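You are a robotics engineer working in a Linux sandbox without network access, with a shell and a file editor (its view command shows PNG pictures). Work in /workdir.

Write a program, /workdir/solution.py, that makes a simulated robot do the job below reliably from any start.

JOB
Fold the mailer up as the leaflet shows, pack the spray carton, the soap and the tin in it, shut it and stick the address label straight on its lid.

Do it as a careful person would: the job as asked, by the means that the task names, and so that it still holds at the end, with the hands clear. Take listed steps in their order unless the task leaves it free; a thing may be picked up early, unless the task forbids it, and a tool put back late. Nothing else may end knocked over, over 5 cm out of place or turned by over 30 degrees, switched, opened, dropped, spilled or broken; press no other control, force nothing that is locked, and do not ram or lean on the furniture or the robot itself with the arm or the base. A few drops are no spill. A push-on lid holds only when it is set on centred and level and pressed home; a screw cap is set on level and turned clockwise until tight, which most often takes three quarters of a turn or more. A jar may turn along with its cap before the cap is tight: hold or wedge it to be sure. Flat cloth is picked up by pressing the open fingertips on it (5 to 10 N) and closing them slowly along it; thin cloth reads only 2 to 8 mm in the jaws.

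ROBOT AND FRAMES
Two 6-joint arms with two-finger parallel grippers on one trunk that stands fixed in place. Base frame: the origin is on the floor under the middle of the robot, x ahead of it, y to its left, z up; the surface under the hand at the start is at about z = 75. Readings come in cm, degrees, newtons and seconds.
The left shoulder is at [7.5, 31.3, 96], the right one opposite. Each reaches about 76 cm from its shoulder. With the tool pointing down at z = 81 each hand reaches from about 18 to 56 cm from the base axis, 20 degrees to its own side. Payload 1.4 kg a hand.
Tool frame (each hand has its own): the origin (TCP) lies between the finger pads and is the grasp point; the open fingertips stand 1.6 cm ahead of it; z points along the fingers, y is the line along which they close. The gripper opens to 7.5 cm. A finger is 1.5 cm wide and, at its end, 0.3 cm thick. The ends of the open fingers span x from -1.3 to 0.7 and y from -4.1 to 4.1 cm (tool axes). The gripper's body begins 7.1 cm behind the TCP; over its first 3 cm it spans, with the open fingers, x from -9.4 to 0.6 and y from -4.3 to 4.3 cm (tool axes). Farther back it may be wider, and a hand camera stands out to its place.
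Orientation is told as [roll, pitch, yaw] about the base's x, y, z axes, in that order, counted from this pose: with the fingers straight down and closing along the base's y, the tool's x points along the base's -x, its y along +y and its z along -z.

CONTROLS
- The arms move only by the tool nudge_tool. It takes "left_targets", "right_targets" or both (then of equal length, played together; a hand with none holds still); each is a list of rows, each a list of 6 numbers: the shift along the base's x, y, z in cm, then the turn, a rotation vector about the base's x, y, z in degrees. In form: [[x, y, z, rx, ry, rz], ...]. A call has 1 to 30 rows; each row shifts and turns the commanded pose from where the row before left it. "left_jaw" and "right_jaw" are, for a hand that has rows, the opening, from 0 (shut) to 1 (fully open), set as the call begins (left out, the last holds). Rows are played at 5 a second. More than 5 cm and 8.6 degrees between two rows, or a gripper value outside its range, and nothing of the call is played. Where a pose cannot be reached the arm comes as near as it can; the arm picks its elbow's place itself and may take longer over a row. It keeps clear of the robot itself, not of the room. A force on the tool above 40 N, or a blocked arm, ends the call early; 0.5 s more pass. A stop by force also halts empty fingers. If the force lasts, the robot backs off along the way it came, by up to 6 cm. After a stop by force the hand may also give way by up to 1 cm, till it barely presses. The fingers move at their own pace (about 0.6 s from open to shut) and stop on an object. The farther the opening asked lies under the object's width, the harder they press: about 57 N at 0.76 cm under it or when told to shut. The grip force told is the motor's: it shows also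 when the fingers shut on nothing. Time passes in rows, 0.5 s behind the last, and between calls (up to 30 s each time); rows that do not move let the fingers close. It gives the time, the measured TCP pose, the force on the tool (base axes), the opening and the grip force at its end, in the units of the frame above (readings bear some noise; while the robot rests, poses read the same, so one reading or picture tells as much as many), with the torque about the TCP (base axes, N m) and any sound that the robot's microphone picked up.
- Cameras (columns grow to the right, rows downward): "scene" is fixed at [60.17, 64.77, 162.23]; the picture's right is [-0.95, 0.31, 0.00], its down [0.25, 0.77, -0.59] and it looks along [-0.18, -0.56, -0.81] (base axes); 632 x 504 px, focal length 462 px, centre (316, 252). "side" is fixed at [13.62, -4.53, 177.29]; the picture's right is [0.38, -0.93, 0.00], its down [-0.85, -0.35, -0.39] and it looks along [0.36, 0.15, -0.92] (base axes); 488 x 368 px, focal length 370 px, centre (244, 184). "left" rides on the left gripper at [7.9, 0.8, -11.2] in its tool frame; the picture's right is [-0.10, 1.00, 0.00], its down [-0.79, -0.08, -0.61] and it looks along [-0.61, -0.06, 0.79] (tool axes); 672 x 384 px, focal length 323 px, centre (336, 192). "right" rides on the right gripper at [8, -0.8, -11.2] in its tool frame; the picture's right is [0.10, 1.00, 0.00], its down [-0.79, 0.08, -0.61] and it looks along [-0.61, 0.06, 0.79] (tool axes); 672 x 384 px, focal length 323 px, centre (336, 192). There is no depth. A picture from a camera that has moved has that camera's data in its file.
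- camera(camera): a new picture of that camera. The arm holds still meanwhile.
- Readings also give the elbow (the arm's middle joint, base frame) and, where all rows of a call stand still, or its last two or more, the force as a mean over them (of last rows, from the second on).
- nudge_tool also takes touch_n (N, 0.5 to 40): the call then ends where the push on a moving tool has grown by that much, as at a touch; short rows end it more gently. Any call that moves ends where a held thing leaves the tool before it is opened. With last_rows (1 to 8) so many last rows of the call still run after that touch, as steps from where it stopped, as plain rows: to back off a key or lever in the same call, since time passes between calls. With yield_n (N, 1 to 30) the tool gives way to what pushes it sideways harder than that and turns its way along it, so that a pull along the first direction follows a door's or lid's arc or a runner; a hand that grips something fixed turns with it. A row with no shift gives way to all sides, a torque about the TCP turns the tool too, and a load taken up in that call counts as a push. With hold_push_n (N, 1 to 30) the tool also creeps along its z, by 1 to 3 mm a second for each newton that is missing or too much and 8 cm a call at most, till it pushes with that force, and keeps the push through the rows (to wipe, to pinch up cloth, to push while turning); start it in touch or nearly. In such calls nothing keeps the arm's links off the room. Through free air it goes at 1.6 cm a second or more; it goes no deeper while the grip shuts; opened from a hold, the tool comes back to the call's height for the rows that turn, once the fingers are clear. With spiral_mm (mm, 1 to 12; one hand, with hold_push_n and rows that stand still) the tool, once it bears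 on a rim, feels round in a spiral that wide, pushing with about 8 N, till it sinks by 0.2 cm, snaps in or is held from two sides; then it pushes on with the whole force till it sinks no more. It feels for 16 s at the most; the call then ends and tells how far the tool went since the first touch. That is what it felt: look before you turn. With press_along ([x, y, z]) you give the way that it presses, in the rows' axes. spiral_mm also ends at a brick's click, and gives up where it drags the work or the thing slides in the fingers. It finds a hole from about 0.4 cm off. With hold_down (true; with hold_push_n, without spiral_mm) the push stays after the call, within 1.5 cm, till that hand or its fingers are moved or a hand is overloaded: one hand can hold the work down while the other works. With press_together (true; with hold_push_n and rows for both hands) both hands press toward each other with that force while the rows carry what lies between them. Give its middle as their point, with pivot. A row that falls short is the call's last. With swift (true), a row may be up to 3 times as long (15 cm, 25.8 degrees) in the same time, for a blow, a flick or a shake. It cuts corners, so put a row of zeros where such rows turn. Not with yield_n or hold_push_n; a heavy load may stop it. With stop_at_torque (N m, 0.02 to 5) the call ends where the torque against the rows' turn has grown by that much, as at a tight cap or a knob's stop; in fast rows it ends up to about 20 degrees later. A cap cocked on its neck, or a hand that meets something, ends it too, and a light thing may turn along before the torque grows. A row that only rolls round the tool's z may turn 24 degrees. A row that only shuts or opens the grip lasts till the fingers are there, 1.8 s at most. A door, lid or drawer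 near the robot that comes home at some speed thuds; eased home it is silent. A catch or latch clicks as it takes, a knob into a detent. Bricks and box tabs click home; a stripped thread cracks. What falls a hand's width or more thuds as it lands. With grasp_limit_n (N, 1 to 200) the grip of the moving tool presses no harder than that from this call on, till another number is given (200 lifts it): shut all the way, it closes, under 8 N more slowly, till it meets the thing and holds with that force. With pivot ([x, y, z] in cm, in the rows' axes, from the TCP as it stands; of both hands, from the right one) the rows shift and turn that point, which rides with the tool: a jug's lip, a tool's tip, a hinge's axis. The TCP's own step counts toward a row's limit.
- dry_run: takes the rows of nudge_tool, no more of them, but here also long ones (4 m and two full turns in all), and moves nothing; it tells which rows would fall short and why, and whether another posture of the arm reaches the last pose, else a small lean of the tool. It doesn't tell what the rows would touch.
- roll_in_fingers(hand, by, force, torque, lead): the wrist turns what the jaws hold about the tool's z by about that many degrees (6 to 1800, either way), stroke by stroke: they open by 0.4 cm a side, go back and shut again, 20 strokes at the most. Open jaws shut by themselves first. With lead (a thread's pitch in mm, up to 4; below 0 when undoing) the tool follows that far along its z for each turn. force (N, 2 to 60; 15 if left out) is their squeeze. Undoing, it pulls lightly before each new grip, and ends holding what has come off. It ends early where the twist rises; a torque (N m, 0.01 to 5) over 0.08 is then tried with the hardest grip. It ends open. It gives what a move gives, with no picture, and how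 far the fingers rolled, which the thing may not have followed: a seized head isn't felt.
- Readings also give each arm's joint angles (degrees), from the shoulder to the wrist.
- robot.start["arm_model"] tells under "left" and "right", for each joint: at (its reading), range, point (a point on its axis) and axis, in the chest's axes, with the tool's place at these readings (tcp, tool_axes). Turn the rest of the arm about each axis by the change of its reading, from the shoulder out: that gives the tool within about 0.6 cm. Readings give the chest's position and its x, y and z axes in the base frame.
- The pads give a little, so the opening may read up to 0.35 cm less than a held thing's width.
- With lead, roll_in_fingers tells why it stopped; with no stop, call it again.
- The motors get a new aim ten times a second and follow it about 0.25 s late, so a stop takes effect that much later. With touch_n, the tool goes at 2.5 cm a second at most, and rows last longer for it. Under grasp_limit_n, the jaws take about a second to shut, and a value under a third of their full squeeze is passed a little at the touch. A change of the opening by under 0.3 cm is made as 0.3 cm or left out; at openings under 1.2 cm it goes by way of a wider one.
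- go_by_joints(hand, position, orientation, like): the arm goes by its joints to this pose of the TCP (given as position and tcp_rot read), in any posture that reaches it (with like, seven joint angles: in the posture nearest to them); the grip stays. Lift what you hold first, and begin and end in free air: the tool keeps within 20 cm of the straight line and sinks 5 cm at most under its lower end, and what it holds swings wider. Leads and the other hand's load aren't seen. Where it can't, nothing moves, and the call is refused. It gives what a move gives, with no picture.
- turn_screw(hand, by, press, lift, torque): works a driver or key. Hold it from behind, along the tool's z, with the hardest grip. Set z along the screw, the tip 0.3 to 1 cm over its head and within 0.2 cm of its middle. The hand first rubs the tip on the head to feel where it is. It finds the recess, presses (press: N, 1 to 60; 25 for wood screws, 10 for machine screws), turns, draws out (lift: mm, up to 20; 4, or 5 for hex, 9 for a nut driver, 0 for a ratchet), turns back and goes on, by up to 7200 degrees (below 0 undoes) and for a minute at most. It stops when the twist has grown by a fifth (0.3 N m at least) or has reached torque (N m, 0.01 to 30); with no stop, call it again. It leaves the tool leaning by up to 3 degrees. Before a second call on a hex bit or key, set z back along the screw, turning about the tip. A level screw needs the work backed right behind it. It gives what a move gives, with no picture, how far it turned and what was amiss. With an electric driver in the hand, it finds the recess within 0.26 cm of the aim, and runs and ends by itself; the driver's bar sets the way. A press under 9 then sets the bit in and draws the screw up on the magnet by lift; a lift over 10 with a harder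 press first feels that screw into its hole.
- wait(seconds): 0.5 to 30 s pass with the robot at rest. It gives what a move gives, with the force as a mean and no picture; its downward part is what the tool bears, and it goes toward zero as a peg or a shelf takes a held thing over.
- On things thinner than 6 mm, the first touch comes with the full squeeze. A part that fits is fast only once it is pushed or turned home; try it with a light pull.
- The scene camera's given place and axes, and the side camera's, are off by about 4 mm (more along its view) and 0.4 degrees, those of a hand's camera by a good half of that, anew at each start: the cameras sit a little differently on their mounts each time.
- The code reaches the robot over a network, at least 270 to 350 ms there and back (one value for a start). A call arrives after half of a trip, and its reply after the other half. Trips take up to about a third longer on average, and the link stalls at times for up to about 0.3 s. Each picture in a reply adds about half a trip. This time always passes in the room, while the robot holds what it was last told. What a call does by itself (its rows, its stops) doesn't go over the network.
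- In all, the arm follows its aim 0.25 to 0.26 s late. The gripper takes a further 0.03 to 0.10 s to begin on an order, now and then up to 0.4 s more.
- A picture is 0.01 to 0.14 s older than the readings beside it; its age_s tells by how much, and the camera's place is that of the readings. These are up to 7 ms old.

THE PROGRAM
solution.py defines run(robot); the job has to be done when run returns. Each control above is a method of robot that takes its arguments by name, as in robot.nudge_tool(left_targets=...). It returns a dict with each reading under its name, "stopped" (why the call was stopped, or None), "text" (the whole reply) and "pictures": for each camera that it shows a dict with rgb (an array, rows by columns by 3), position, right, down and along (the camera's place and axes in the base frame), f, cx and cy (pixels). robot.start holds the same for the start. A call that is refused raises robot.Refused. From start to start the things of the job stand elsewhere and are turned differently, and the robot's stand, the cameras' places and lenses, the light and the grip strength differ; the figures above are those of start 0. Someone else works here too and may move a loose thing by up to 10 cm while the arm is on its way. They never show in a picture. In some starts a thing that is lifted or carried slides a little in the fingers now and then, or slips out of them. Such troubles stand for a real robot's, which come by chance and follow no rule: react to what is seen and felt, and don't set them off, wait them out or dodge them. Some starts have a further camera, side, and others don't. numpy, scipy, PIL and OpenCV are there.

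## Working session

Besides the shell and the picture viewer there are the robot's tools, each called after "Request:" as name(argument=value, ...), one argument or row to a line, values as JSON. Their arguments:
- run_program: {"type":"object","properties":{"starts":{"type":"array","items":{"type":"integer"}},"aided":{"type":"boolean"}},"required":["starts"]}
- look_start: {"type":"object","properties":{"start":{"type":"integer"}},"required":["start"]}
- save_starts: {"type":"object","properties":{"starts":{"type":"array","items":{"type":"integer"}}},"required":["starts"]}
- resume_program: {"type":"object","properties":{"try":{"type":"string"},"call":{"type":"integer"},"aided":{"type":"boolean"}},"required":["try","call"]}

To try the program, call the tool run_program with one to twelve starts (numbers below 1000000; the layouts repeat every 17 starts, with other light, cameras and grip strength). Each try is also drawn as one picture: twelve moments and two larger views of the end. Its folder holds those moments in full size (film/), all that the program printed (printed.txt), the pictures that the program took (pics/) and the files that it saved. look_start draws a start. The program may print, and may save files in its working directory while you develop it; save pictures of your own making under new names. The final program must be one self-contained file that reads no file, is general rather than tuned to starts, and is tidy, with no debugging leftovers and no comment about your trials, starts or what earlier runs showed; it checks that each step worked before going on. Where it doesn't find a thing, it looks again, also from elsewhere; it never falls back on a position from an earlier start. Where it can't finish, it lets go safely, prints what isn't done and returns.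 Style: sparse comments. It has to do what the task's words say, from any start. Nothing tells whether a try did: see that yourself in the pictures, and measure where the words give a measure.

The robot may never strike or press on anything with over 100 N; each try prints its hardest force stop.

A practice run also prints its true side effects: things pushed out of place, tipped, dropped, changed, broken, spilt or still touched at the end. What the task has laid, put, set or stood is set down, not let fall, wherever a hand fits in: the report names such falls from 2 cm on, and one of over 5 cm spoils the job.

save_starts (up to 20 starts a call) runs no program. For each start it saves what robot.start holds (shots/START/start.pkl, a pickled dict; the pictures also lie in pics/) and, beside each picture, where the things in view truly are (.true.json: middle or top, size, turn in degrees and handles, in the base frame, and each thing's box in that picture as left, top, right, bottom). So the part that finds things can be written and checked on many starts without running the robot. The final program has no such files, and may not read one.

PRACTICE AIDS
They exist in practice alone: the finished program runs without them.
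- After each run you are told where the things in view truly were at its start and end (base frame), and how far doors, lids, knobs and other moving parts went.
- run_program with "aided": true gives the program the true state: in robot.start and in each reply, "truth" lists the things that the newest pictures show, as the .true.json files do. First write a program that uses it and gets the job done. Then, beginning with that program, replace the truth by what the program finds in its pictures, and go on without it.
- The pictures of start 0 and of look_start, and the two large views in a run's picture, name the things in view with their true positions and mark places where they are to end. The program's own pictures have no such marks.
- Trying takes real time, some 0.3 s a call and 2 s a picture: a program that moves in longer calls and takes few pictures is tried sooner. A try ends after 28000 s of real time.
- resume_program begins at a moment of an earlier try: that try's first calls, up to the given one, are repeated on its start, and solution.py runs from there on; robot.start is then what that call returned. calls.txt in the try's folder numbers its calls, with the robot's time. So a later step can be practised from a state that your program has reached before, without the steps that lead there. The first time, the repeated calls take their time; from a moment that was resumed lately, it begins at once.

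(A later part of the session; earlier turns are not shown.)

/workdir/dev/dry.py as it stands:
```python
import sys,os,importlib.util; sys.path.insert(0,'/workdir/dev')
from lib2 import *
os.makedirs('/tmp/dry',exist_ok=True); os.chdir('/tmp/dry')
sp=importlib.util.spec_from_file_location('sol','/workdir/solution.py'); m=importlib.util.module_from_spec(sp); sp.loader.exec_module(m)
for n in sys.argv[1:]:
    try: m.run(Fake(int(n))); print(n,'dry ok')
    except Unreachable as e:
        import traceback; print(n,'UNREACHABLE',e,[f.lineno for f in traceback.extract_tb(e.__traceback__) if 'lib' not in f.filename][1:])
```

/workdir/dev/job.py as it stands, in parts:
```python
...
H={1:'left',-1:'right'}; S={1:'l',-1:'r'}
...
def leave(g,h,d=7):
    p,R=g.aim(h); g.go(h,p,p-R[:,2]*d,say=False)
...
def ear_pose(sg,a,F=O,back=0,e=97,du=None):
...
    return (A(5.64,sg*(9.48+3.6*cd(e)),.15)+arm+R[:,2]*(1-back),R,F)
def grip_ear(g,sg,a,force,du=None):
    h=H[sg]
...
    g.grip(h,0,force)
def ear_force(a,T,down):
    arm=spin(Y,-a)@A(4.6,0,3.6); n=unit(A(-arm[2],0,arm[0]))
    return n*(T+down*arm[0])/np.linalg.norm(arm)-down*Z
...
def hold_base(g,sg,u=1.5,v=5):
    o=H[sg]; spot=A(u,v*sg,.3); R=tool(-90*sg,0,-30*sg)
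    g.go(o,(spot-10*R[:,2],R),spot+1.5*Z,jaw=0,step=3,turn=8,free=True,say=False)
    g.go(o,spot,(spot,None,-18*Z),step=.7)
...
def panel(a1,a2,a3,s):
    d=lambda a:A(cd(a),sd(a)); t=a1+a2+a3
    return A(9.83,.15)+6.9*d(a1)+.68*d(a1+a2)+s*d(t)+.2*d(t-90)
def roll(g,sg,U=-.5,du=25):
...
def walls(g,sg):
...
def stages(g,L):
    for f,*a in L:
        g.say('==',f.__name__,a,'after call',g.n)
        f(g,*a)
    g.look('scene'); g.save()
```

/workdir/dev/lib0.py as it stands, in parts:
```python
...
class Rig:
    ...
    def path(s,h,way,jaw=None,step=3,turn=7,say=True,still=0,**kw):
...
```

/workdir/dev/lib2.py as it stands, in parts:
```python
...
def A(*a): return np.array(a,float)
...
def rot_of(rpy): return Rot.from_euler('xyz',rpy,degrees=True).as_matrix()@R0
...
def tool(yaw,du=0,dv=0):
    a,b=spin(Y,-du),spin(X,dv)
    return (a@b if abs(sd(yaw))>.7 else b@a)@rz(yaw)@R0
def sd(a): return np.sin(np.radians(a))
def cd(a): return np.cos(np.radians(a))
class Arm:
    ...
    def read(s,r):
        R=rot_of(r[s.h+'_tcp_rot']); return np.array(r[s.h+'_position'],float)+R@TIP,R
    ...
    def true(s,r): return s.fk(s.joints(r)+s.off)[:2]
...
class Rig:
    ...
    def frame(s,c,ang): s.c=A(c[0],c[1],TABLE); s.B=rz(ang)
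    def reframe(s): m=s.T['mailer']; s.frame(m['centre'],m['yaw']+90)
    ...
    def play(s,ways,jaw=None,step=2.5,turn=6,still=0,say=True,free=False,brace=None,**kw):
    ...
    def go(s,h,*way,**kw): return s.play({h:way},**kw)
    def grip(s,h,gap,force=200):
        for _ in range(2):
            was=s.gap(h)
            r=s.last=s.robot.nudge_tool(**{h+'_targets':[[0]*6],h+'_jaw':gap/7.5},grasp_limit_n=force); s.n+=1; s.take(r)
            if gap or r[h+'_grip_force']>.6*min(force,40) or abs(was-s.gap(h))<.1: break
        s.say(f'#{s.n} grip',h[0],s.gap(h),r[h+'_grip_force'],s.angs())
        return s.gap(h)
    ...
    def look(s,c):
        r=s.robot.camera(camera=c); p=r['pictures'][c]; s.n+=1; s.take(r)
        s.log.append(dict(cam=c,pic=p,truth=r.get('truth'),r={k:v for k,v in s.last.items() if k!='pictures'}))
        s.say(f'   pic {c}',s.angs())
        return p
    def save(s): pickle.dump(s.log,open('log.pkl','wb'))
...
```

```bash
cd /workdir; cat dev/job.py; cat solution.py
```

```text
import sys; sys.path.insert(0,'/workdir/dev')
from lib2 import *
H={1:'left',-1:'right'}; S={1:'l',-1:'r'}
def now(g,k,d=0): return g.T[k]['now'] if k in g.T else d
def torque(a,length,rest=None):
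    return .03*length*(min(a,13+.43*(a-13)) if rest is None else a-rest)
def park(g,*sides,z=18):
    g.play({H[sg]:[(A(*g.aim(H[sg])[0][:2],max(g.aim(H[sg])[0][2],z-6)),None),(g.B.T@(A(27,sg*28+g.c[1]/2,75+z)-g.c),g.B.T@tool(0))] for sg in sides},step=4,turn=8,say=False)
def press(g,h,p,R,F=18,jaw=0,z=10):
    p=A(*p); g.go(h,(p+z*Z,R),p+1.3*Z,jaw=jaw,step=3,turn=8,say=False,free=True); g.go(h,p,(p,None,-F*Z),step=.7)
def leave(g,h,d=7):
    p,R=g.aim(h); g.go(h,p,p-R[:,2]*d,say=False)
def place(g,target,V=14):
    g.reframe(); c0=g.c.copy(); a0=np.degrees(np.arctan2(g.B[1,0],g.B[0,0])); P={sg:A(0,V*sg,.3) for sg in H}
    R={s:g.B.T@tool(0,15,-s*(14-V)*2) for s in H}
    g.play({H[s]:[(P[s]+10*Z,R[s]),P[s]+1.3*Z] for s in H},jaw=0,step=3,say=False,free=True)
    g.play({H[s]:[P[s],(P[s],None,-8*Z)] for s in H},step=.7,say=False)
    d=g.B.T@(A(*target,75)-c0); n=6
    def at(s,t):
        Q=rz(-a0*t); way=Q@P[s]+d*t; v=rz(-a0*(t+.01))@P[s]+d*(t+.01)-way
        return way,R[s],-8*Z+3*v/(np.linalg.norm(v)+1e-3)
    g.play({H[s]:[at(s,k/n) for k in range(1,n+1)] for s in H},step=1,turn=3,still=1)
    g.play({H[s]:[at(s,1)[0],at(s,1)[0]+10*Z] for s in H}); g.reframe()
class Flap:
    GAP=5
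    def __init__(s,u,v,L,length):
        s.sg=np.sign(v); s.hinge=A(u,v,.15); s.d=Y*s.sg; s.L=L; s.length=length; s.h=H[s.sg]
    def at(s,a,r,tilt,along=0,across=0,off=0,down=0):
        Q=spin(X*s.sg,a); T=spin(X*s.sg,-tilt)
        return s.hinge+Q@(s.d*r-Z*(.15+off))-T@s.d*s.GAP/2,T@tool(0,6),Q@(Z*across-s.d*along)-down*Z
    def lift(s,g,P=8.5):
        h,L=s.h,s.L
        for i in range(4):
            g.reframe()
            g.go(h,*[s.at(0,L+1.1,8,off=-z) for z in ((9,1.2) if i==0 else (2.5,1.2))],jaw=s.GAP,step=3,turn=8,free=True,say=False)
            g.go(h,s.at(0,L+1.1,8,down=4),s.at(0,L-.2,8,3.5,down=4),s.at(0,L,8,P,down=4),step=.5,still=1,say=False)
            d0=(g.tip(h)-g.aim(h)[0])@s.d
            g.go(h,s.at(0,L,8,P,down=2),s.at(0,L,8,P),s.at(8,L,8,P,1),step=.2)
            d1=(g.tip(h)-g.aim(h)[0])@s.d; g.say('pick',round(d0,1),round(d1,1))
            if d1>-2.2: return True
            g.go(h,s.at(0,L,8,off=-2.5),say=False)
    def push(s,a,r): return torque(a,s.length)/r
def flaps(g,sg):
    h,o=H[sg],H[-sg]; g.reframe()
    press(g,o,(7,-sg*3.5,.3),tool(0,20,sg*30),20)
    f=Flap(1,17.1*sg,6.9,11); L=f.L; g.look(h)
    f.lift(g)
    g.go(h,*[f.at(a,L,8,9,1.5) for a in(20,30,40,50,60)],step=.8)
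    g.go(h,f.at(45,L,8,2),f.at(30,L+1,8),f.at(35,L+3,8),step=1.5)
    f=Flap(8.5,9.48*sg,5.12,6.3); L=f.L
    f.lift(g)
    g.go(h,*[f.at(a,L,8,9,1.5) for a in(18,28,38)],step=.6)
    g.go(h,f.at(25,L,8,3),f.at(15,L+1,8),f.at(3,L+1.3,28),f.at(0,L+.8,30,down=1),step=1)
    g.go(h,f.at(0,L-.6,30,2,down=1),f.at(15,L-1,30,2,1),*[f.at(a,3.8,30,1,f.push(a,3.8)) for a in(30,45,65)],step=.7)
    g.go(h,*[f.at(a,3.8,np.interp(a,[90,150],[28,18]),0,f.push(a,3.8),.15) for a in np.linspace(80,172,8)],f.at(176,3.8,18,0,12,.15),step=1.2,still=3)
    g.go(h,*[f.at(a,r,20) for a,r in((172,3.8),(150,3.8),(120,4),(90,4.5),(80,8))],step=1.5)
    leave(g,o,9); g.look(h); park(g,1,-1)
def ear_pose(sg,a,F=O,back=0,e=97,du=None):
    R=tool(0,du or np.interp(a,[0,40,90],[5,42,48])); Q=spin(Y,-a); arm=Q@A(4.6,0,3.6)
    return (A(5.64,sg*(9.48+3.6*cd(e)),.15)+arm+R[:,2]*(1-back),R,F)
def grip_ear(g,sg,a,force,du=None):
    h=H[sg]
    g.go(h,ear_pose(sg,a,back=9,du=du),ear_pose(sg,a,back=4,du=du),jaw=4,step=4,turn=8,free=True,say=False); g.go(h,ear_pose(sg,a,du=du),free=True,say=False,step=1.5); g.look(h)
    g.grip(h,0,force)
def ear_force(a,T,down):
    arm=spin(Y,-a)@A(4.6,0,3.6); n=unit(A(-arm[2],0,arm[0]))
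    return n*(T+down*arm[0])/np.linalg.norm(arm)-down*Z
def back_wall(g,sg):
    h,o=H[sg],H[-sg]
    g.reframe(); press(g,o,(2,-1*sg,.3),tool(0,30,28*sg),20); grip_ear(g,sg,0,10)
    F=lambda a,k=1:ear_force(a,(torque(a,19)+np.interp(a,[35,50],[0,14]))*k,0)
    for b in (33,66,99): g.go(h,*[ear_pose(sg,a,F(a)) for a in np.linspace(b-33,b,5)[1:]],step=1,brace=o)
    g.go(h,*[ear_pose(sg,a,F(a,(a-45)/45)) for a in(75,60,45)],step=1.5,brace=o)
    g.grip(h,4); leave(g,h); leave(g,o); park(g,1,-1)
def front_wall(g,sg):
    o,h=H[sg],H[-sg]; V=-sg*5.5; G=5; g.reframe()
    def pad(p,du,out,F=O,G=G): R=tool(90*sg,du,sg*out); return A(*p)+R[:,1]*G/2*-sg,R,F
    grip_ear(g,sg,0,30,24); p,R,_=ear_pose(sg,0,du=24); hinge=A(12.53,0,.15)
    pitch=lambda t:(hinge+spin(Y,t)@(p-hinge),spin(Y,t)@R)
    g.go(o,pitch(7),pitch(15),step=1,turn=3,still=1)
    g.go(h,pad((-12.9,V,13),5,15,G=7.5),pad((-12.9,V,8),15,15,G=7.5),jaw=7.5,step=3,turn=8,free=True,say=False); g.look(h)
    g.go(h,pad((-12.8,V,4.7),20,15,G=7.5),pad((-10.9,V,3.8),20,15,G=7.5),step=1)
    g.play({h:[g.aim(h)],o:[pitch(15),pitch(8)]},jaw={h:0},step=.5,turn=2,grasp_limit_n=30)
    g.grip(h,0,30); g.grip(o,3); leave(g,o,6)
    g.go(h,pad((-5.64,V,5.6),0,25,G=0),step=1,turn=4)
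    g.go(h,pad((-5.64,V,3.2),0,25,G=0),step=1)
    hold_base(g,sg)
    def P(a,r,out,du,f=1,along=0):
        Q=spin(Y,a); return pad(A(-5.64,V,.15)+Q@A(-r,0,-.2),du,out,Q@A(along*f,0,f*torque(a,19)/r))
    g.reframe()
    g.go(h,P(85,3.6,28,3,.3),P(80,5.9,30,12,.6,-3),jaw=G,brace=o,step=1)
    g.go(h,*[P(a,5.7,30,10,1.1) for a in(90,105,118,127)],brace=o,step=1)
    g.wait(20)
    g.go(h,*[P(a,r,30,10,f) for a,r,f in((115,5.7,.7),(100,5.7,.3),(80,5.7,0))],on_wall(-sg,0,4.5),brace=o,step=1.5)
    g.grip(h,0,40); leave(g,o,10); g.by(h,O); g.go(h,(g.aim(h)[0],None,-10*Z))
def on_wall(sg,n,v,r=4.3,F=O,out=30):
    return A(-5.64,sg*v,.15)+spin(Y,-11)@A(n,0,r),tool(-sg*90,11,-sg*out),A(F[0],F[1]*sg,0)
def hold_base(g,sg,u=1.5,v=5):
    o=H[sg]; spot=A(u,v*sg,.3); R=tool(-90*sg,0,-30*sg)
    g.go(o,(spot-10*R[:,2],R),spot+1.5*Z,jaw=0,step=3,turn=8,free=True,say=False)
    g.go(o,spot,(spot,None,-18*Z),step=.7)
def front_ear(g,sg):
    h,o=H[sg],H[-sg]; g.reframe()
    def P(n,v,G=5.4,r=4.3,F=O): return on_wall(sg,n-G/2,v,r,F,34)
    g.go(h,P(-2.2,16,r=11),P(-2.2,13.5),jaw=5.4,step=3,turn=8,free=True,say=False); g.look(h)
    g.go(h,P(0,13.5,F=(.5,0)),P(2,13.1,F=(1.5,-.5)),P(3.3,11.9,F=(1.5,-1)),P(3.4,10.2,F=(.5,-2)),step=1,brace=o)
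    g.go(h,P(3.3,9.8,4.2,F=(0,-2)),P(3.3,7.8,4.2,F=(0,-3)),jaw=4.2,step=.7,brace=o,grasp_limit_n=200)
    g.go(h,P(.1,7,0),jaw=0,step=.3,brace=o,grasp_limit_n=30); g.grip(h,0,30)
def let_go(g,sg,ear=True):
    h=H[sg]; p=g.aim(h)[0]; v=abs(p[1])
    g.go(h,on_wall(sg,0,v),on_wall(sg,1,v),jaw=4.2,step=.4,grasp_limit_n=200); g.go(h,on_wall(sg,1,v+1,8.5),on_wall(sg,1,v+3,12))
def panel(a1,a2,a3,s):
    d=lambda a:A(cd(a),sd(a)); t=a1+a2+a3
    return A(9.83,.15)+6.9*d(a1)+.68*d(a1+a2)+s*d(t)+.2*d(t-90)
def roll(g,sg,U=-.5,du=25):
    h,o=H[sg],H[-sg]
    def P(vz,out,G=0,F=(0,0)):
        R=tool(0,du,-sg*out); return A(U,sg*vz[0],vz[1])+R[:,1]*sg*G/2,R,A(0,sg*F[0],F[1])
    def E(a,out,deep=2): return P(panel(*a,6.6)+A(.6,0)-deep*A(sd(out-14),cd(out-14)),out)
    g.go(h,P((26,9),30),P((26,1.2),38),jaw=0,step=3,turn=8,free=True,say=False); g.look(h)
    g.go(h,P((23.2,.7),38),E((13,6,22),38),E((30,12,26),32),P(panel(45,16,30,4.7),25),P(panel(60,25,32,4.7),20),step=1.2)
    g.go(h,P(panel(68,14,52,4.9),20,7.5),jaw=7.5,step=.6,grasp_limit_n=200)
    g.go(h,P((6.4,8.4),17,7.5),P((6,7),15,7.5),step=1)
    g.go(h,P((5.8,6.2),10,5,(0,-1)),jaw=5,step=.5)
    g.go(h,P((6,4.8),3,4.4,(0,-2)),jaw=4.4,step=.5)
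    for G in (3.4,2.6,2.1,1.7,1.3): g.go(h,P((10.1-G,3.6),0,G,(0,-1)),jaw=G,step=.4)
    g.look(h); g.grip(h,0,15); g.grip(h,0,40); g.look(h)
    g.go(h,P((9.5,3),0,0,(0,-10)),still=3); g.look(h)
    g.go(h,P((9.5,3.6),0),jaw=3,grasp_limit_n=200,still=3); g.look(h)
    leave(g,h,9); g.look(h)
def test_roll(g,sg):
    g.reframe(); hold_base(g,-sg,0,7); roll(g,sg); leave(g,H[-sg],10); park(g,1,-1)
def front(g,sg):
    front_wall(g,sg); front_ear(g,sg); g.go(H[sg],(g.aim(H[sg])[0],None,-10*Z)); let_go(g,-sg)
    front_ear(g,-sg); g.go(H[-sg],(g.aim(H[-sg])[0],None,-10*Z)); let_go(g,sg); g.reframe(); hold_base(g,sg,1,5); let_go(g,-sg); leave(g,H[sg],10); g.look(H[sg]); park(g,1,-1)
def walls(g,sg):
    h,o=H[sg],H[-sg]
    g.reframe(); press(g,o,(1,-1*sg,.3),tool(0,28,28*sg),20,z=12); grip_ear(g,sg,0,10,8)
    def P(a,du,f=0): return ear_pose(sg,a,ear_force(a,f,0),du=du,e=90)
    g.go(h,*[P(a,8+a/4,f) for a,f in((8,15),(20,28),(35,32),(50,34),(65,34))],step=1,brace=o)
    g.grip(h,0,40)
    g.go(h,P(75,35,15),P(88,50,10),step=.7,turn=4,brace=o)
    leave(g,o,11); g.go(h,P(82,44),step=.7); g.reframe()
    R=tool(sg*90,0,sg*20); p=A(0,-sg*9.6,7)
    g.go(o,(p+A(-3,-sg*2,7),R),p+1.5*Z,jaw=7.5,step=3,turn=8,free=True); g.look(o)
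    g.go(o,p,(p-.5*Z,None,-8*Z),step=.4); g.grip(h,3); g.look(o)
    g.go(o,(p-1*Z,None,-14*Z),jaw=5,step=.2,grasp_limit_n=200,still=2); g.look(o)
    leave(g,h,9); g.reframe(); roll(g,sg); leave(g,o,8); park(g,1,-1)
def stages(g,L):
    for f,*a in L:
        g.say('==',f.__name__,a,'after call',g.n)
        f(g,*a)
    g.look('scene'); g.save()
import sys; sys.path.insert(0,'/workdir/dev')
from job import *
def run(robot):
    g=Rig(robot); g.look('scene'); g.reframe()
    stages(g,[(test_roll,1)])
```

```bash
cd /workdir; ls runs/040_start3 runs/040_start3/film runs/040_start3/pics | head -70; grep -n '==' runs/040_start3/o.txt; sed -n '/walls/,$p' runs/040_start3/o.txt | head -c 5000
```

```text
runs/040_start3:
calls.txt
film
film.png
log.pkl
o.txt
pics
printed.txt
solution.py

runs/040_start3/film:
00_103s.png
01_114s.png
02_120s.png
03_136s.png
04_168s.png
05_187s.png
06_198s.png
07_224s.png
08_253s.png
09_283s.png
10_297s.png
11_305s.png

runs/040_start3/pics:
062_scene.json
062_scene.png
065_left.json
065_left.png
070_right.json
070_right.png
095_left.json
095_left.png
106_right.json
106_right.png
121_left.json
121_left.png
128_left.json
128_left.png
137_right.json
137_right.png
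140_right.json
140_right.png
142_right.json
142_right.png
146_left.json
146_left.png
150_left.json
150_left.png
154_left.json
154_left.png
159_left.json
159_left.png
162_left.json
162_left.png
164_left.json
164_left.png
167_left.json
167_left.png
170_scene.json
170_scene.png
2:== front [1] after call 1
50:== walls [1] after call 50
== walls [1] after call 50
#52 r [ 1.  -1.   0.3] e [-0.   0.1 -0.1] F [-2 -2 25] g 0.0 | @=(39.3, 7.3, 75.1, 3, 0) fwa=77 li=0 rfea=118 rwto=6
   pic left 
#56 grip l 0.26 14.1 lbea=90
#57 l [4.7 9.5 4.9] e [-0.1  0.2 -0.2] F [ 9 -1 -2] g 0.29 | bwa=59 lbea=91
#57 r [ 1.  -1.   0.3] e [0.5 0.1 0.4] F [-6 -2 25] g 0.0 | 
#58 grip l 0.23 32.3 
#59 l [3.  9.5 4.2] e [-0.3  0.5 -0.4] F [6 1 0] g 0.23 | @=(39.0, 7.5, 75.1, 5, 0) bwa=81 fwa=76 lbea=89 rfea=119
#59 r [ 1.  -1.   0.3] e [-0.1  0.3  0.1] F [-4 -3 25] g 0.0 | 
#61 l [3.4 9.5 4.5] e [-0.1  0.2  0.2] F [-1  1 -2] g 0.23 | @=(38.9, 7.0, 75.7, 3, 3) bwa=73 fwa=68 lbea=90 lowa=1 rfea=98
#62 r [-0.  -9.6  8.5] e [-0.2 -0.3 -0.6] F [0 1 0] g 7.51 | @=(39.4, 6.8, 75.6, 6, 3) lbea=88 rfea=84 rlwi=1
   pic right 
#64 r [-0.  -9.6  6.5] e [ 0.1 -0.   0.5] F [ 3  0 14] g 7.48 | @=(39.4, 6.8, 75.4, 6, 3) lbea=87 rfea=89 rowa=1
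#65 grip l 3.02 0.0 @=(39.5, 6.8, 75.2, 6, 0) bwa=33 lowa=0 rfea=90
   pic right rfea=91
#67 r [-0.  -9.6  6. ] e [-3.2 -2.7 -4.6] F [-2 -2  0] g 4.99 | @=(37.7, 7.2, 75.8, -3, 6) lfea=103 rfea=96 rowa=0
   pic right 
   pic left fwa=75
#72 l [-0.5 11.4 11.1] e [-0.   0.3  0.1] F [ 0  1 -1] g 0.0 | @=(37.0, 2.2, 76.4, 1, 8) fwa=69 liwa=45 lowa=28 lwto=13 rbea=101 rfea=146 rowa=4 rwto=7
#73 l [-0.5 12.   9.5] e [0.4 0.3 0.1] F [0 0 2] g 7.48 | @=(37.0, 0.8, 75.8, 1, 7) bwa=32 fwa=67 liwa=38 lowa=47 lwto=10 rbea=104 rowa=2
#74 l [-0.5  8.9  6. ] e [-0.2  0.2 -0.3] F [1 2 3] g 7.48 | @=(35.7, -3.3, 75.8, 4, 7) bwa=34 lowa=42 rbea=96 rfea=103
   pic left 
#76 l [-0.5  7.8  5.8] e [-0.5  0.3 -0.6] F [-3  3  2] g 4.99 | @=(35.7, -3.5, 75.6, 5, 5) bwa=33 liwa=44 lowa=40 lwto=12 rowa=5
#77 l [-0.5  7.9  4.5] e [-1.   0.6 -0.8] F [-3  4  2] g 4.58 | @=(36.7, -5.1, 75.5, 7, 2) liwa=52 lowa=28 lwto=14 rowa=4
   pic left 
#79 l [-0.5  8.5  3.3] e [-1.1  0.5 -0.6] F [0 1 4] g 2.96 | bwa=34 liwa=58 lowa=18 lwto=13
#80 l [-0.5  9.5  2.6] e [-1.1  0.6 -0.8] F [1 0 2] g 1.1 | liwa=50 lowa=14 lwto=9
#82 grip l 0.0 10.8 liwa=42 lowa=16 lwto=6 rowa=3
   pic left 
#84 l [-0.5  9.5  2.3] e [-2.8  1.3 -2. ] F [1 0 2] g 0.0 | @=(36.9, -6.2, 75.5, 10, 2) bwa=35 liwa=30 lowa=15 lwto=3 rowa=0
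#85 grip l 0.0 10.7 
   pic left 
#87 l [-0.5  9.5  2.6] e [-0.4  0.4  0.1] F [-1  0 -1] g 2.99 | @=(37.1, -7.3, 75.6, 12, 3) bwa=36 liwa=34 lowa=22 lwto=4
   pic left 
   pic left bwa=37 liwa=28 lowa=21 lwto=2
   pic scene rlwi=2
```

View /workdir/runs/040_start3/film.png

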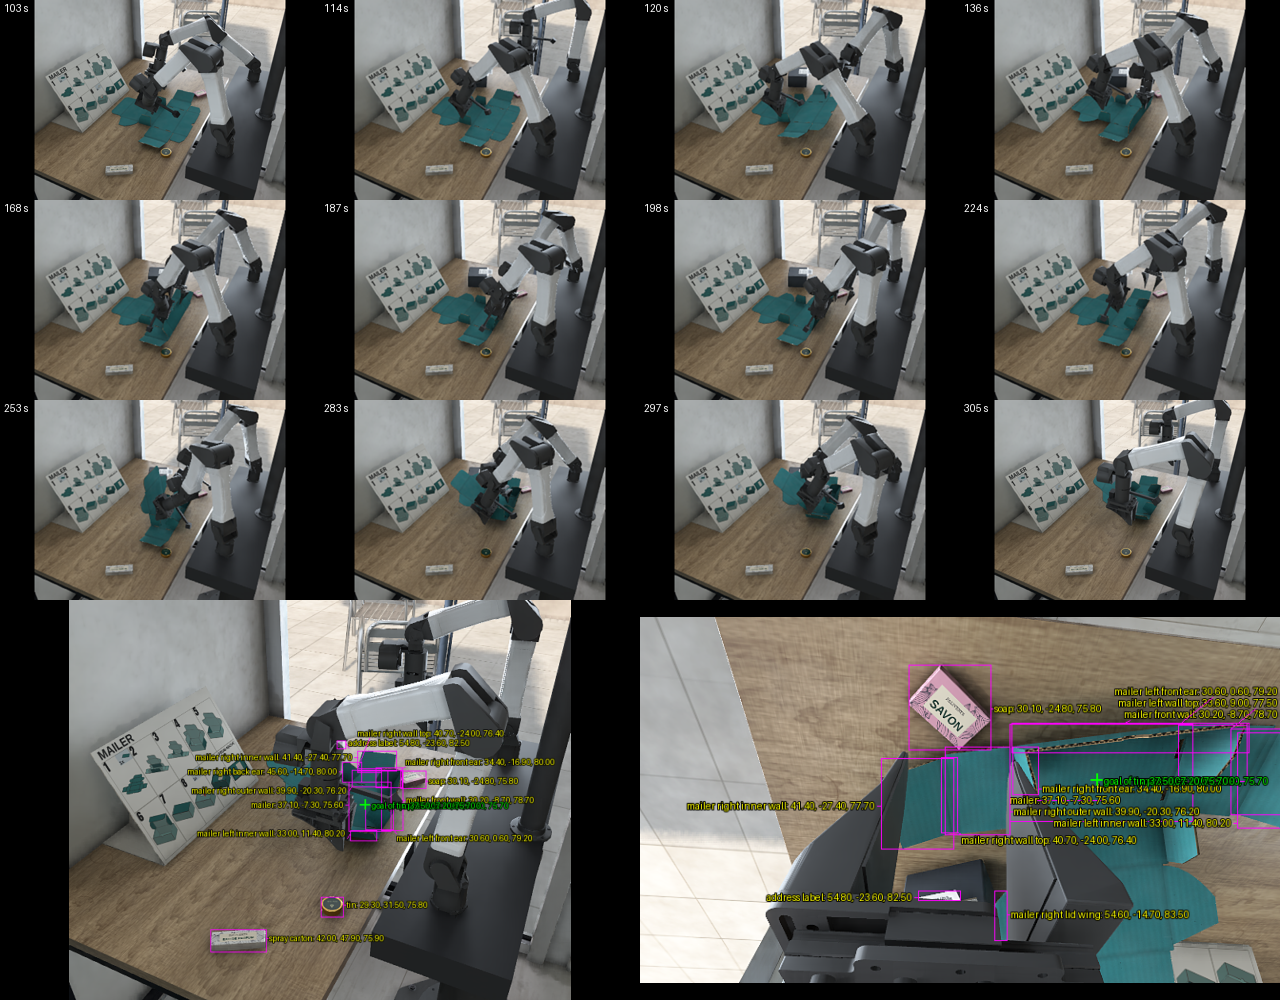

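```bash
cd /workdir; tail -32 runs/039_start3/o.txt | cut -c1-170; python3 - <<'E'
import json,glob
f=sorted(glob.glob('shots/3/pics/*.true.json'))
for x in f[:]:
    T=json.load(open(x))['things']
    for t in T:
        if 'left inner' in t['name'] or t['name']=='mailer' or 'tuck' in t['name'] or 'label' in t['name']: print(x[-20:],t)
    break
E
```

```text
#38 r [-5.3 -7.8  4.6] e [-0.1  1.3  0.3] F [-3 -3  1] g 4.23 | 
#38 l [-6.9  7.   4.4] e [ 0.4 -0.1  0.4] F [0 3 9] g 0.64 | 
#39 r [-6.4 -7.   4.4] e [ 0.1 -0.1 -0.3] F [2 0 2] g 0.29 | @=(39.0, 6.9, 75.2, 1, 0) fwa=79
#39 l [-6.9  7.   4.4] e [0.6 0.  0.4] F [2 0 6] g 0.64 | 
#40 grip r 0.26 26.4 
#42 r [-5.3 -7.   4.6] e [-0.4 -0.1 -0.4] F [-2 -2  1] g 4.15 | fwa=78 rwto=6
#43 r [ -6.6 -12.   11.2] e [-0.  -0.2 -0. ] F [ 0  0 -2] g 4.15 | 
#44 l [-5.3  7.   4.6] e [-0.3  0.2 -0.2] F [-5  1  1] g 4.26 | @=(39.3, 5.7, 75.1, 3, 0) fwa=67 lfea=118
#45 l [-6.6 12.  11.2] e [0.2 0.3 0.3] F [-2 -1 -2] g 4.26 | @=(39.8, 6.5, 75.2, 0, 0) fwa=68 lfea=104
   pic left 
== test_roll [1] after call 47
#49 r [ 0.  -7.   0.3] e [-0.3 -0.2  0.1] F [-2 -1 23] g 0.0 | @=(39.8, 6.5, 75.1, 0, 0) li=0 rlwi=1
   pic left 
#52 l [-0.5 11.4 11.1] e [0.2 0.2 0.3] F [ 0  2 -1] g 0.0 | liwa=45 lowa=58 lwto=13
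#53 l [-0.5 12.   9.5] e [0.5 0.1 0.3] F [0 0 2] g 7.51 | liwa=37 lowa=80 lwto=9
#54 l [-0.5  8.9  6. ] e [ 0.6 -0.5  0.4] F [-1  1  3] g 7.51 | lfea=118 liwa=59 lowa=99 lwto=16
   pic left fwa=67
#56 l [-0.5  7.8  5.8] e [ 0.5 -0.1  0.2] F [-3  2  2] g 4.99 | lfea=113 liwa=78 lowa=98
#57 l [-0.5  7.9  4.5] e [ 0.4 -0.5  0.4] F [-3  3  6] g 4.61 | fwa=68 lfea=114 liwa=96 lwto=15
   pic left 
#59 l [-0.5  8.5  3.3] e [ 0.6 -0.7  2.1] F [-10   7  25] g 3.31 | lfea=112 liwa=113 lowa=99 lwto=1
#60 l [-0.5  9.5  2.6] e [ 0.7 -1.4  2.7] F [-9  2 28] g 3.22 | lfea=110 liwa=110 lowa=98 lwto=5
#61 grip l 3.19 16.6 lfea=108 liwa=111 lowa=97 lwto=6
   pic left 
#63 l [-0.5  9.5  2.3] e [ 0.6 -0.8  2.5] F [-9  3 30] g 2.93 | lfea=102 liwa=119 lowa=95
#64 grip l 2.41 40.3 lfea=90 liwa=122 lowa=90 lwto=21
   pic left liwa=120 lwto=23
#66 l [-0.5  9.5  2.6] e [ 1.1 -0.6  1.2] F [-1  0  0] g 3.07 | lfea=89 liwa=117 lwto=26
   pic left lwto=27
   !! 68 ['stopped in row 4 (left hand): the held thing left the tool; the commanded pose is now the measured one']
   pic left @=(39.6, 6.6, 75.1, 2, 0) liwa=78 lowa=73 lwto=13
   pic scene liwa=69 lowa=55 lwto=12
s/000_left.true.json {'name': 'mailer', 'centre': [40.2, 9.3, 75.1], 'size': [19.6, 11.3, 0.3], 'yaw': -89.0, 'tilt': 0, 'foot_top_z': [75.0, 75.3], 'box': [127, 61, 329, 169]}
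s/000_left.true.json {'name': 'address label', 'centre': [54.8, -23.6, 82.5], 'size': [6.0, 8.0, 0.0], 'yaw': -67.0, 'tilt': 0, 'foot_top_z': [82.5, 82.6], 'box': [0, 248, 46, 285]}
s/000_left.true.json {'name': 'mailer left inner wall', 'centre': [39.7, 30.1, 75.1], 'handles': [[39.6, 32.7, 75.1]], 'moves': 'turns', 'axis': [1.0, 0.02, 0.0], 'pivot': [39.8, 26.7, 75.1], 'now': 0.0, 'shut_open': [90.0, 0.0], 'box': [393, 56, 468, 154]}
```

```bash
cd /workdir; python3 - <<'E'
s=open('dev/job.py').read()
i=s.index('def roll('); j=s.index('def test_roll')
s=s[:i]+'''def roll(g,sg,U=-.5,du=25):
    h,o=H[sg],H[-sg]
    def P(vz,out,G=0,F=(0,0)):
        R=tool(0,du,-sg*out); return A(U,sg*vz[0],vz[1])+R[:,1]*sg*G/2,R,A(0,sg*F[0],F[1])
    def E(a,out,deep=2): return P(panel(*a,6.6)+A(.6,0)-deep*A(sd(out-14),cd(out-14)),out)
    g.go(h,P((26,9),30),P((26,1.2),38),jaw=0,step=3,turn=8,free=True,say=False); g.look(h)
    g.go(h,P((23.2,.7),38),E((13,6,22),38),E((30,12,26),32),P(panel(45,16,30,4.7),25),P(panel(60,25,32,4.7),20),step=1.2)
    g.go(h,P(panel(68,14,52,4.9),20,7.5),jaw=7.5,step=.6,grasp_limit_n=200)
    g.go(h,P((6,9.6),17,7.5,(-1,-1)),P((4.7,7.6),15,7.5,(0,-2)),step=1)
    g.go(h,P((4.9,5.6),8,5.8,(0,-2)),jaw=5.8,step=.5)
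    g.go(h,P((5.6,4.4),3,4.6,(0,-2)),jaw=4.6,step=.5); g.look(h)
    for G,z in ((3.6,3.6),(2.6,3.1),(1.9,3),(1.4,3)): g.go(h,P((10.1-G,z),0,G,(0,-1)),jaw=G,step=.4)
    g.look(h); g.grip(h,0,15); g.grip(h,0,40); g.look(h)
    g.go(h,P((9.5,2.8),0,0,(0,-15)),still=3); g.look(h)
    g.go(h,P((9.5,3.2),0),jaw=3,grasp_limit_n=200,still=3); g.look(h)
    leave(g,h,9); g.look(h)
'''+s[j:]
i=s.index('def walls('); j=s.index('def stages')
s=s[:i]+'''def walls(g,sg):
    h,o=H[sg],H[-sg]
    g.reframe(); hold_base(g,-sg,0,3.5); g.reframe(); grip_ear(g,sg,0,10,4)
    def P(a,du,f=0,down=0): return ear_pose(sg,a,ear_force(a,f,down),du=du,e=90)
    g.go(h,*[P(a,4,f) for a,f in((8,15),(20,28),(35,32),(52,34))],step=1,brace=o)
    g.grip(h,0,40)
    g.go(h,P(65,18,25),P(80,35,20,3),P(92,50,10,10),step=.7,turn=4,brace=o)
    leave(g,o,11); g.go(h,P(92,50,0,10),step=.7); g.reframe()
    R=tool(sg*90,0,sg*10); p=A(-.5,-sg*9,6.9)
    g.go(o,(p+A(-1,-sg*1,6),R),p+1.6*Z,jaw=7.2,step=3,turn=8,free=True); g.look(o)
    g.go(o,p+.3*Z,(p,None,-6*Z),step=.4); g.look(o)
    g.go(o,(p-.2*Z,None,-16*Z),jaw=6,step=.2,grasp_limit_n=200,still=2); g.look(o)
    g.go(h,P(92,50),step=.7); g.grip(h,3); leave(g,h,9); g.look(o); g.reframe()
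'''+s[j:]
open('dev/job.py','w').write(s)
E
cat > solution.py <<'E'
import sys; sys.path.insert(0,'/workdir/dev')
from job import *
def run(robot):
    g=Rig(robot); g.look('scene'); g.reframe()
    stages(g,[(walls,1),(roll,1)])
E
AT=39,7 python3 dev/dry.py 3 | tail -3
```

```text
3 dry ok
```

Request:
resume_program(
  try="040_start3",
  call=93,
  aided=true,
)

```text
start 3: the program ran to its end; ended at 299 s after 45 calls; force stops 0; side effects: order box right front ear is still touched; order box right back ear is still touched; order box flap is still touched; picture: runs/042_start3/film.png
truly, at the start (base frame, cm): mailer middle [40.2, 9.3, 75.1], turned -89.0 degrees; spray carton middle [42.0, 47.9, 75.9], turned -149.0 degrees; mailer inside top [40.6, 9.3, 75.3], turned -89.0 degrees; soap middle [31.4, -19.2, 75.8], turned 57.0 degrees; tin middle [29.3, 31.5, 75.8], turned 24.0 degrees; address label middle [54.8, -23.6, 82.5], turned -67.0 degrees; mailer left front ear middle [30.9, 21.1, 75.1], turned to -0.0 degrees (shut 90.0, open 0.0); mailer right front ear middle [31.5, -2.9, 75.1], turned to -0.0 degrees (shut 90.0, open 0.0); mailer left outer wall middle [39.9, 22.6, 75.1], turned to -0.0 degrees (shut 90.0, open 0.0); mailer left wall top middle [39.8, 26.3, 75.1], turned to 0.0 degrees (shut 90.0, open 0.0); mailer left inner wall middle [39.7, 30.1, 75.1], turned to 0.0 degrees (shut 90.0, open 0.0); mailer front wall middle [31.1, 9.1, 75.1], turned to 0.0 degrees (shut 90.0, open 0.0); mailer right wall top middle [40.6, -7.8, 75.1], turned to 0.0 degrees (shut 90.0, open 0.0); mailer right outer wall middle [40.5, -4.0, 75.1], turned to -0.0 degrees (shut 90.0, open 0.0); mailer right inner wall middle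 [40.6, -11.5, 75.1], turned to 0.0 degrees (shut 90.0, open 0.0); mailer left back ear middle [48.9, 21.5, 75.1], turned to 0.0 degrees (shut 90.0, open 0.0)
truly, at the end (base frame, cm): mailer middle [37.2, 6.4, 75.1], turned -73.0 degrees; spray carton middle [42.0, 47.9, 75.9], turned -149.0 degrees; mailer inside top [37.6, 6.5, 75.3], turned -73.0 degrees; soap middle [31.4, -19.2, 75.8], turned 57.0 degrees; tin middle [29.3, 31.5, 75.8], turned 24.0 degrees; address label middle [54.8, -23.6, 82.5], turned -67.0 degrees; mailer right front ear middle [34.7, -2.4, 78.8], turned to 134.3 degrees (shut 90.0, open 0.0); mailer right back ear middle [43.3, -0.3, 78.7], turned to 121.0 degrees (shut 90.0, open 0.0); mailer left front ear middle [30.4, 14.6, 79.0], turned to 83.9 degrees (shut 90.0, open 0.0); mailer right outer wall middle [41.0, -6.3, 75.2], turned to 0.6 degrees (shut 90.0, open 0.0); mailer right lid wing middle [47.7, -2.2, 87.4], turned to 1.1 degrees (shut 90.0, open 0.0); mailer front wall middle [30.8, 4.5, 78.4], turned to 73.3 degrees (shut 90.0, open 0.0); mailer back wall middle [43.1, 8.2, 78.6], turned to 82.2 degrees (shut 90.0, open 0.0); mailer right wall top middle [42.1, -9.9, 75.3], turned to 6.5 degrees (shut 90.0, open 0.0); mailer lid middle [44.5, 8.6, 87.4], turned to -3.0 degrees (shut 90.0, open 0.0); mailer left back ear middle [37.9, 16.9, 78.8], turned to 82.7 degrees (shut 90.0, open 0.0)
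truly, parts that move: mailer left front ear turns from 90 (shut) to 0 (open) degrees: -0 at the start, -0 to 172 on the way, 83.9 at the end; mailer right front ear turns from 90 (shut) to 0 (open) degrees: -0 at the start, -1.4 to 172 on the way, 134.3 at the end; mailer left outer wall turns from 90 (shut) to 0 (open) degrees: -0 at the start, -0.2 to 0.1 on the way, 0 at the end; mailer left wall top turns from 90 (shut) to 0 (open) degrees: 0 at the start, 0 to 0.6 on the way, 0.6 at the end; mailer left inner wall turns from 90 (shut) to 0 (open) degrees: 0 at the start, 0 to 19.8 on the way, 19.7 at the end; mailer front wall turns from 90 (shut) to 0 (open) degrees: 0 at the start, 0 to 127 on the way, 73.3 at the end; mailer right wall top turns from 90 (shut) to 0 (open) degrees: 0 at the start, 0 to 6.9 on the way, 6.5 at the end; mailer right outer wall turns from 90 (shut) to 0 (open) degrees: -0 at the start, -0.4 to 2.6 on the way, 0.6 at the end
```

```bash
cd /workdir; cat $(ls -dt runs/*|head -1)/o.txt | grep -v '\] e.*| $' | head -c 6000
```

```text
   pic scene @=(39.4, 7.3, 75.1, 3, 0) fwa=69 lbea=88 lfea=104 liwa=20 lwto=1 rfea=103 riwa=13 rwto=7
== walls [1] after call 1
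#3 r [ 0.  -3.5  0.3] e [-0.2 -0.3  0.2] F [ 1 -2 23] g 0.0 | rbea=96 rlwi=1 rwto=6
   pic left 
#7 grip l 0.26 14.3 lbea=89
#8 l [5.7 9.5 5. ] e [ 0.1  1.2 -0.8] F [ 3  3 -5] g 0.29 | @=(38.4, 7.6, 75.2, 9, 1) bwa=26 lbea=90 rowa=1
#9 grip l 0.23 31.9 
#10 l [2.6 9.5 4. ] e [-0.   1.1 -0.1] F [-1  3  8] g 0.23 | @=(38.2, 7.6, 75.1, 10, 0) bwa=70 lbea=86
#12 l [2.6 9.5 4. ] e [ 0.1  1.  -0.1] F [-3  3  6] g 0.23 | @=(38.3, 7.5, 75.1, 9, 0) rbea=95 rowa=0
#13 r [-0.5 -9.   8.5] e [-0.2 -0.  -0.2] F [-2 -2  2] g 7.25 | @=(38.2, 7.5, 75.1, 9, 0)
   pic right 
#15 r [-0.5 -9.   6.9] e [-0.1  0.1  0.1] F [-3 -1  9] g 7.22 | @=(38.2, 7.4, 75.1, 9, 0)
   pic right 
#17 r [-0.5 -9.   6.7] e [ 0.2  0.2 -0. ] F [-2 -1 17] g 6.0 | lbea=87 rbea=97
   pic right 
#19 l [2.6 9.5 4. ] e [-0.1  0.2  0.3] F [ 2  0 -4] g 0.23 | @=(37.2, 6.5, 75.2, 16, 1) bwa=69 lbea=83 rbea=104 rfea=109 rowa=1
#20 grip l 3.02 0.0 @=(37.2, 6.5, 75.1, 17, 0) bwa=70 rbea=105
   !! 21 ["left hand out of reach, approached as far as the arm can: row 5 (row 5: the arm would meet the robot's body; short by 1.6 cm and 1.0 degrees)"]
   pic right rbea=107 rfea=110
== roll [1] after call 22
   !! 23 ["left hand out of reach, approached as far as the arm can: row 1 (row 1: the arm would meet the robot's body; short by 2.5 cm and 6.0 degrees)"]
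   pic left bwa=71 rbea=108 rfea=112
   !! 25 ["left hand out of reach, approached as far as the arm can: row 1 (row 1: the arm would meet the robot's body; short by 1.1 cm and 3.0 degrees)"]
#25 l [-0.5 10.2  9.4] e [-0. -0. -0.] F [ 1 -3 -1] g 0.0 | rbea=109 rfea=113
#26 l [-0.5 12.8  9.6] e [-0.2  0.6 -0.4] F [-4  2 -1] g 7.45 | rbea=111 rfea=114
#27 l [-0.5  8.3  6.6] e [-0.7  1.2 -0.9] F [-1  2  1] g 7.45 | bwa=72 fwa=70 rbea=112 rfea=115
#28 l [-0.5  7.8  5.2] e [-0.8  1.2 -0.9] F [-2  3  1] g 5.83 | rbea=113 rfea=116
#29 l [-0.5  7.9  4.3] e [-0.7  1.2 -0.8] F [-2  5  1] g 4.64 | bwa=73
   pic left 
#31 l [-0.5  8.3  3.6] e [-0.6  1.  -0.6] F [-3  4  1] g 3.65 | @=(37.2, 6.4, 75.1, 17, 0) rbea=114 rfea=117
#33 l [-0.5  9.1  3. ] e [-0.3  0.5 -0.1] F [ 1 -3 -2] g 1.94 | lfea=101 rbea=115 rfea=118
#34 l [-0.5  9.4  3. ] e [-0.2  0.6 -0.1] F [ 0 -3 -2] g 1.45 | lfea=96
   pic left bwa=74 rfea=119
#36 grip l 0.26 27.5 lfea=88 rbea=116
#37 grip l 0.23 34.4 lfea=87
   pic left rfea=120
#39 l [-0.5  9.5  2.8] e [-0.1  0.8 -0.3] F [ 2 -2 15] g 0.26 | bwa=77 fwa=76 rbea=121 rfea=127
   pic left lfea=86 rfea=129
#41 l [-0.5  9.5  3.2] e [-0.1  0.7  0.1] F [-1  1 -1] g 2.96 | bwa=82 fwa=74 lfea=84 rfea=134
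   pic left 
   pic left fwa=73 li=-3
   pic scene 
```

```bash
cd /workdir; cat > solution.py <<'E'
import sys; sys.path.insert(0,'/workdir/dev')
from job import *
def run(robot):
    g=Rig(robot); g.frame((38,0),0)
    g.play({'right':[(A(0,-8,24),tool(90,0,40))],'left':[(A(-3,14,14),tool(0))]},jaw={'right':7.5,'left':0},step=3,turn=8,still=3); g.look('right')
    g.go('left',(A(0,16,14),tool(-90)),jaw=.3,step=3,turn=8,still=3); g.look('right')
    g.go('left',(A(0,12,16),tool(-90,0,-20)),jaw=7.5,step=3,turn=8,still=3); g.look('right')
    g.go('left',(A(-2,14,14),tool(-45)),jaw=7.5,step=3,turn=8,still=3); g.look('right')
    g.save()
E
```

```text
(no output)
```

Request:
run_program(
  starts=[3],
  aided=true,
)

```text
start 3: the program ran to its end; ended at 15 s after 8 calls; force stops 0; side effects: none; picture: runs/043_start3/film.png
truly, at the start (base frame, cm): mailer middle [40.2, 9.3, 75.1], turned -89.0 degrees; spray carton middle [42.0, 47.9, 75.9], turned -149.0 degrees; mailer inside top [40.6, 9.3, 75.3], turned -89.0 degrees; soap middle [31.4, -19.2, 75.8], turned 57.0 degrees; tin middle [29.3, 31.5, 75.8], turned 24.0 degrees; address label middle [54.8, -23.6, 82.5], turned -67.0 degrees; mailer left front ear middle [30.9, 21.1, 75.1], turned to -0.0 degrees (shut 90.0, open 0.0); mailer right front ear middle [31.5, -2.9, 75.1], turned to -0.0 degrees (shut 90.0, open 0.0); mailer left outer wall middle [39.9, 22.6, 75.1], turned to -0.0 degrees (shut 90.0, open 0.0); mailer left wall top middle [39.8, 26.3, 75.1], turned to 0.0 degrees (shut 90.0, open 0.0); mailer left inner wall middle [39.7, 30.1, 75.1], turned to 0.0 degrees (shut 90.0, open 0.0); mailer front wall middle [31.1, 9.1, 75.1], turned to 0.0 degrees (shut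 90.0, open 0.0); mailer right wall top middle [40.6, -7.8, 75.1], turned to 0.0 degrees (shut 90.0, open 0.0); mailer right outer wall middle [40.5, -4.0, 75.1], turned to -0.0 degrees (shut 90.0, open 0.0); mailer right inner wall middle [40.6, -11.5, 75.1], turned to 0.0 degrees (shut 90.0, open 0.0); mailer left back ear middle [48.9, 21.5, 75.1], turned to 0.0 degrees (shut 90.0, open 0.0)
truly, at the end (base frame, cm): mailer middle [40.2, 9.3, 75.1], turned -89.0 degrees; spray carton middle [42.0, 47.9, 75.9], turned -149.0 degrees; mailer inside top [40.6, 9.3, 75.3], turned -89.0 degrees; soap middle [31.4, -19.2, 75.8], turned 57.0 degrees; tin middle [29.3, 31.5, 75.8], turned 24.0 degrees; address label middle [54.8, -23.6, 82.5], turned -67.0 degrees; mailer front wall middle [31.1, 9.1, 75.1], turned to 0.0 degrees (shut 90.0, open 0.0); mailer left front ear middle [30.9, 21.1, 75.1], turned to -0.0 degrees (shut 90.0, open 0.0); mailer left outer wall middle [39.9, 22.6, 75.1], turned to -0.0 degrees (shut 90.0, open 0.0); mailer left wall top middle [39.8, 26.3, 75.1], turned to 0.0 degrees (shut 90.0, open 0.0); mailer back wall middle [49.3, 9.5, 75.1], turned to -0.0 degrees (shut 90.0, open 0.0); mailer left back ear middle [48.9, 21.5, 75.1], turned to 0.0 degrees (shut 90.0, open 0.0); mailer right front ear middle [31.5, -2.9, 75.1], turned to -0.0 degrees (shut 90.0, open 0.0); mailer left inner wall middle [39.7, 30.1, 75.1], turned to 0.0 degrees (shut 90.0, open 0.0); mailer right outer wall middle [40.5, -4.0, 75.1], turned to -0.0 degrees (shut 90.0, open 0.0); mailer right wall top middle [40.6, -7.8, 75.1], turned to 0.0 degrees (shut 90.0, open 0.0)
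truly, parts that move: mailer left front ear turns from 90 (shut) to 0 (open) degrees: -0 at the start, -0 to -0 on the way, -0 at the end; mailer right front ear turns from 90 (shut) to 0 (open) degrees: -0 at the start, -0 to -0 on the way, -0 at the end; mailer left outer wall turns from 90 (shut) to 0 (open) degrees: -0 at the start, -0 to -0 on the way, -0 at the end; mailer left wall top turns from 90 (shut) to 0 (open) degrees: 0 at the start, 0 to 0 on the way, 0 at the end; mailer left inner wall turns from 90 (shut) to 0 (open) degrees: 0 at the start, 0 to 0 on the way, 0 at the end; mailer front wall turns from 90 (shut) to 0 (open) degrees: 0 at the start, 0 to 0 on the way, 0 at the end; mailer right wall top turns from 90 (shut) to 0 (open) degrees: 0 at the start, 0 to 0 on the way, 0 at the end; mailer right outer wall turns from 90 (shut) to 0 (open) degrees: -0 at the start, -0 to -0 on the way, -0 at the end
```

```bash
cd /workdir; cat $(ls -dt runs/*|head -1)/o.txt | cut -c1-200| head -20; python3 dev/mont.py last 2 1 right
```

```text
#1 r [ 0. -8. 24.] e [ 0.  -0.  -0.2] F [-4 -1 -1] g 7.51 | @=(40.2, 9.3, 75.1, 1, 0)
#1 l [-3. 14. 14.] e [-0.1 -0.  -0.2] F [-2  2  0] g 0.0 | 
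   pic right 
#3 l [ 0. 16. 14.] e [ 0.1 -0.2  0.2] F [ 4 -1  1] g 0.41 | 
   pic right 
#5 l [ 0. 12. 16.] e [0.3 0.1 0.1] F [ 4 -2  1] g 7.51 | 
   pic right 
#7 l [-2. 14. 14.] e [-0.3 -0.  -0.3] F [-4  2  0] g 7.51 | 
   pic right 
/workdir/runs/043_start3 4
```

View /tmp/m.png

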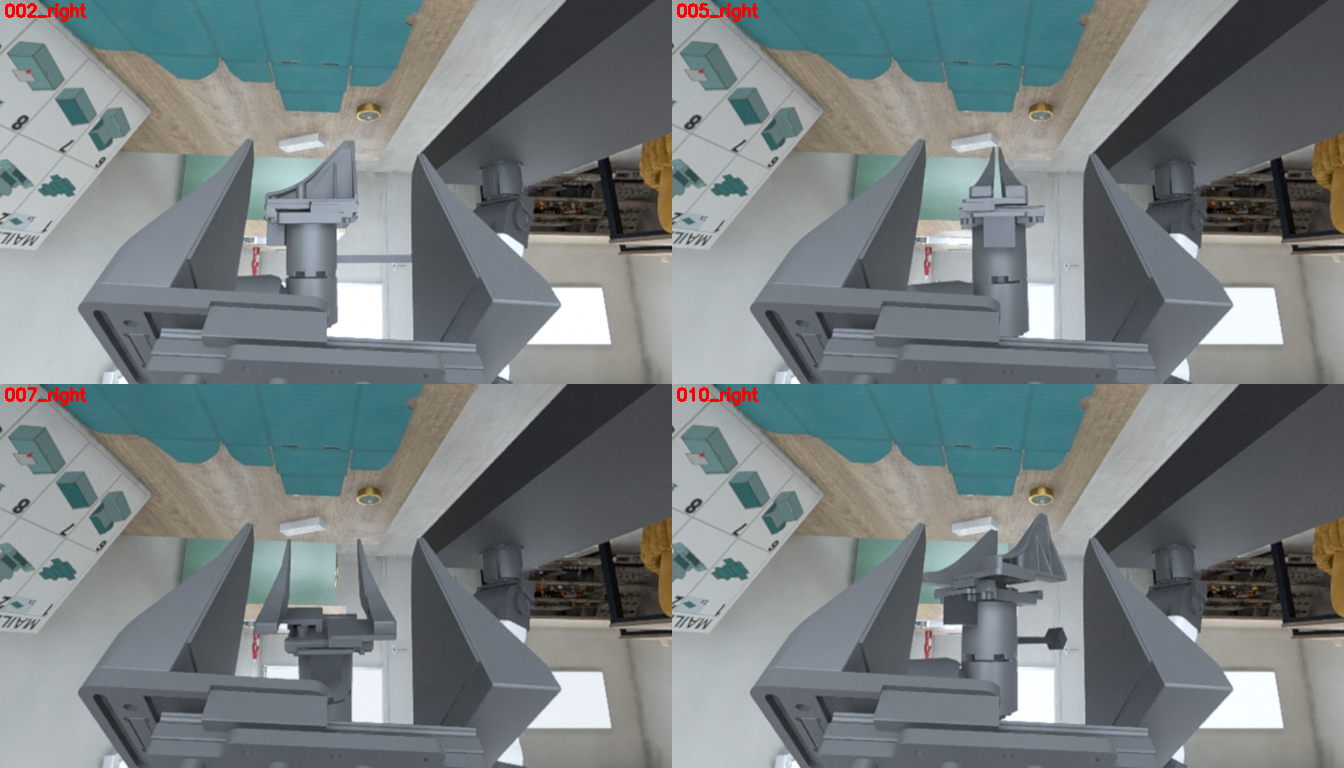

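```bash
cd /workdir; python3 - <<'E'
import sys; sys.path.insert(0,'dev')
from lib2 import *
L=pickle.load(open('runs/043_start3/log.pkl','rb'))
out=[]
for k,plane in ((0,1),(1,0),(2,0)):
    e=L[k]; p=e['pic']; r=e['r']; R=rot_of(r['left_tcp_rot']); c=np.array(r['left_position'])
    s=26
    a,b=np.meshgrid(np.arange(-11*s,7*s)/s if plane==1 else np.arange(-9*s,9*s)/s,np.arange(-18*s,4*s)/s)
    P=c+a[...,None]*R[:,0 if plane==1 else 1]+b[...,None]*R[:,2]
    d=P-p['position']; z=d@p['along']
    im=cv2.remap(p['rgb'][...,::-1].copy(),(p['cx']+p['f']*(d@p['right'])/z).astype('f4'),(p['cy']+p['f']*(d@p['down'])/z).astype('f4'),cv2.INTER_CUBIC)
    im=cv2.convertScaleAbs(im,alpha=1.5)
    x0=11 if plane==1 else 9
    for i in range(-11,9):
        for j in range(-18,4): cv2.circle(im,((i+x0)*s,(j+18)*s),2 if i%5==0 and j%5==0 else 1,(0,0,255),-1)
    out.append(im)
cv2.imwrite('/tmp/m.png',np.hstack(out))
E
```

```text
(no output)
```

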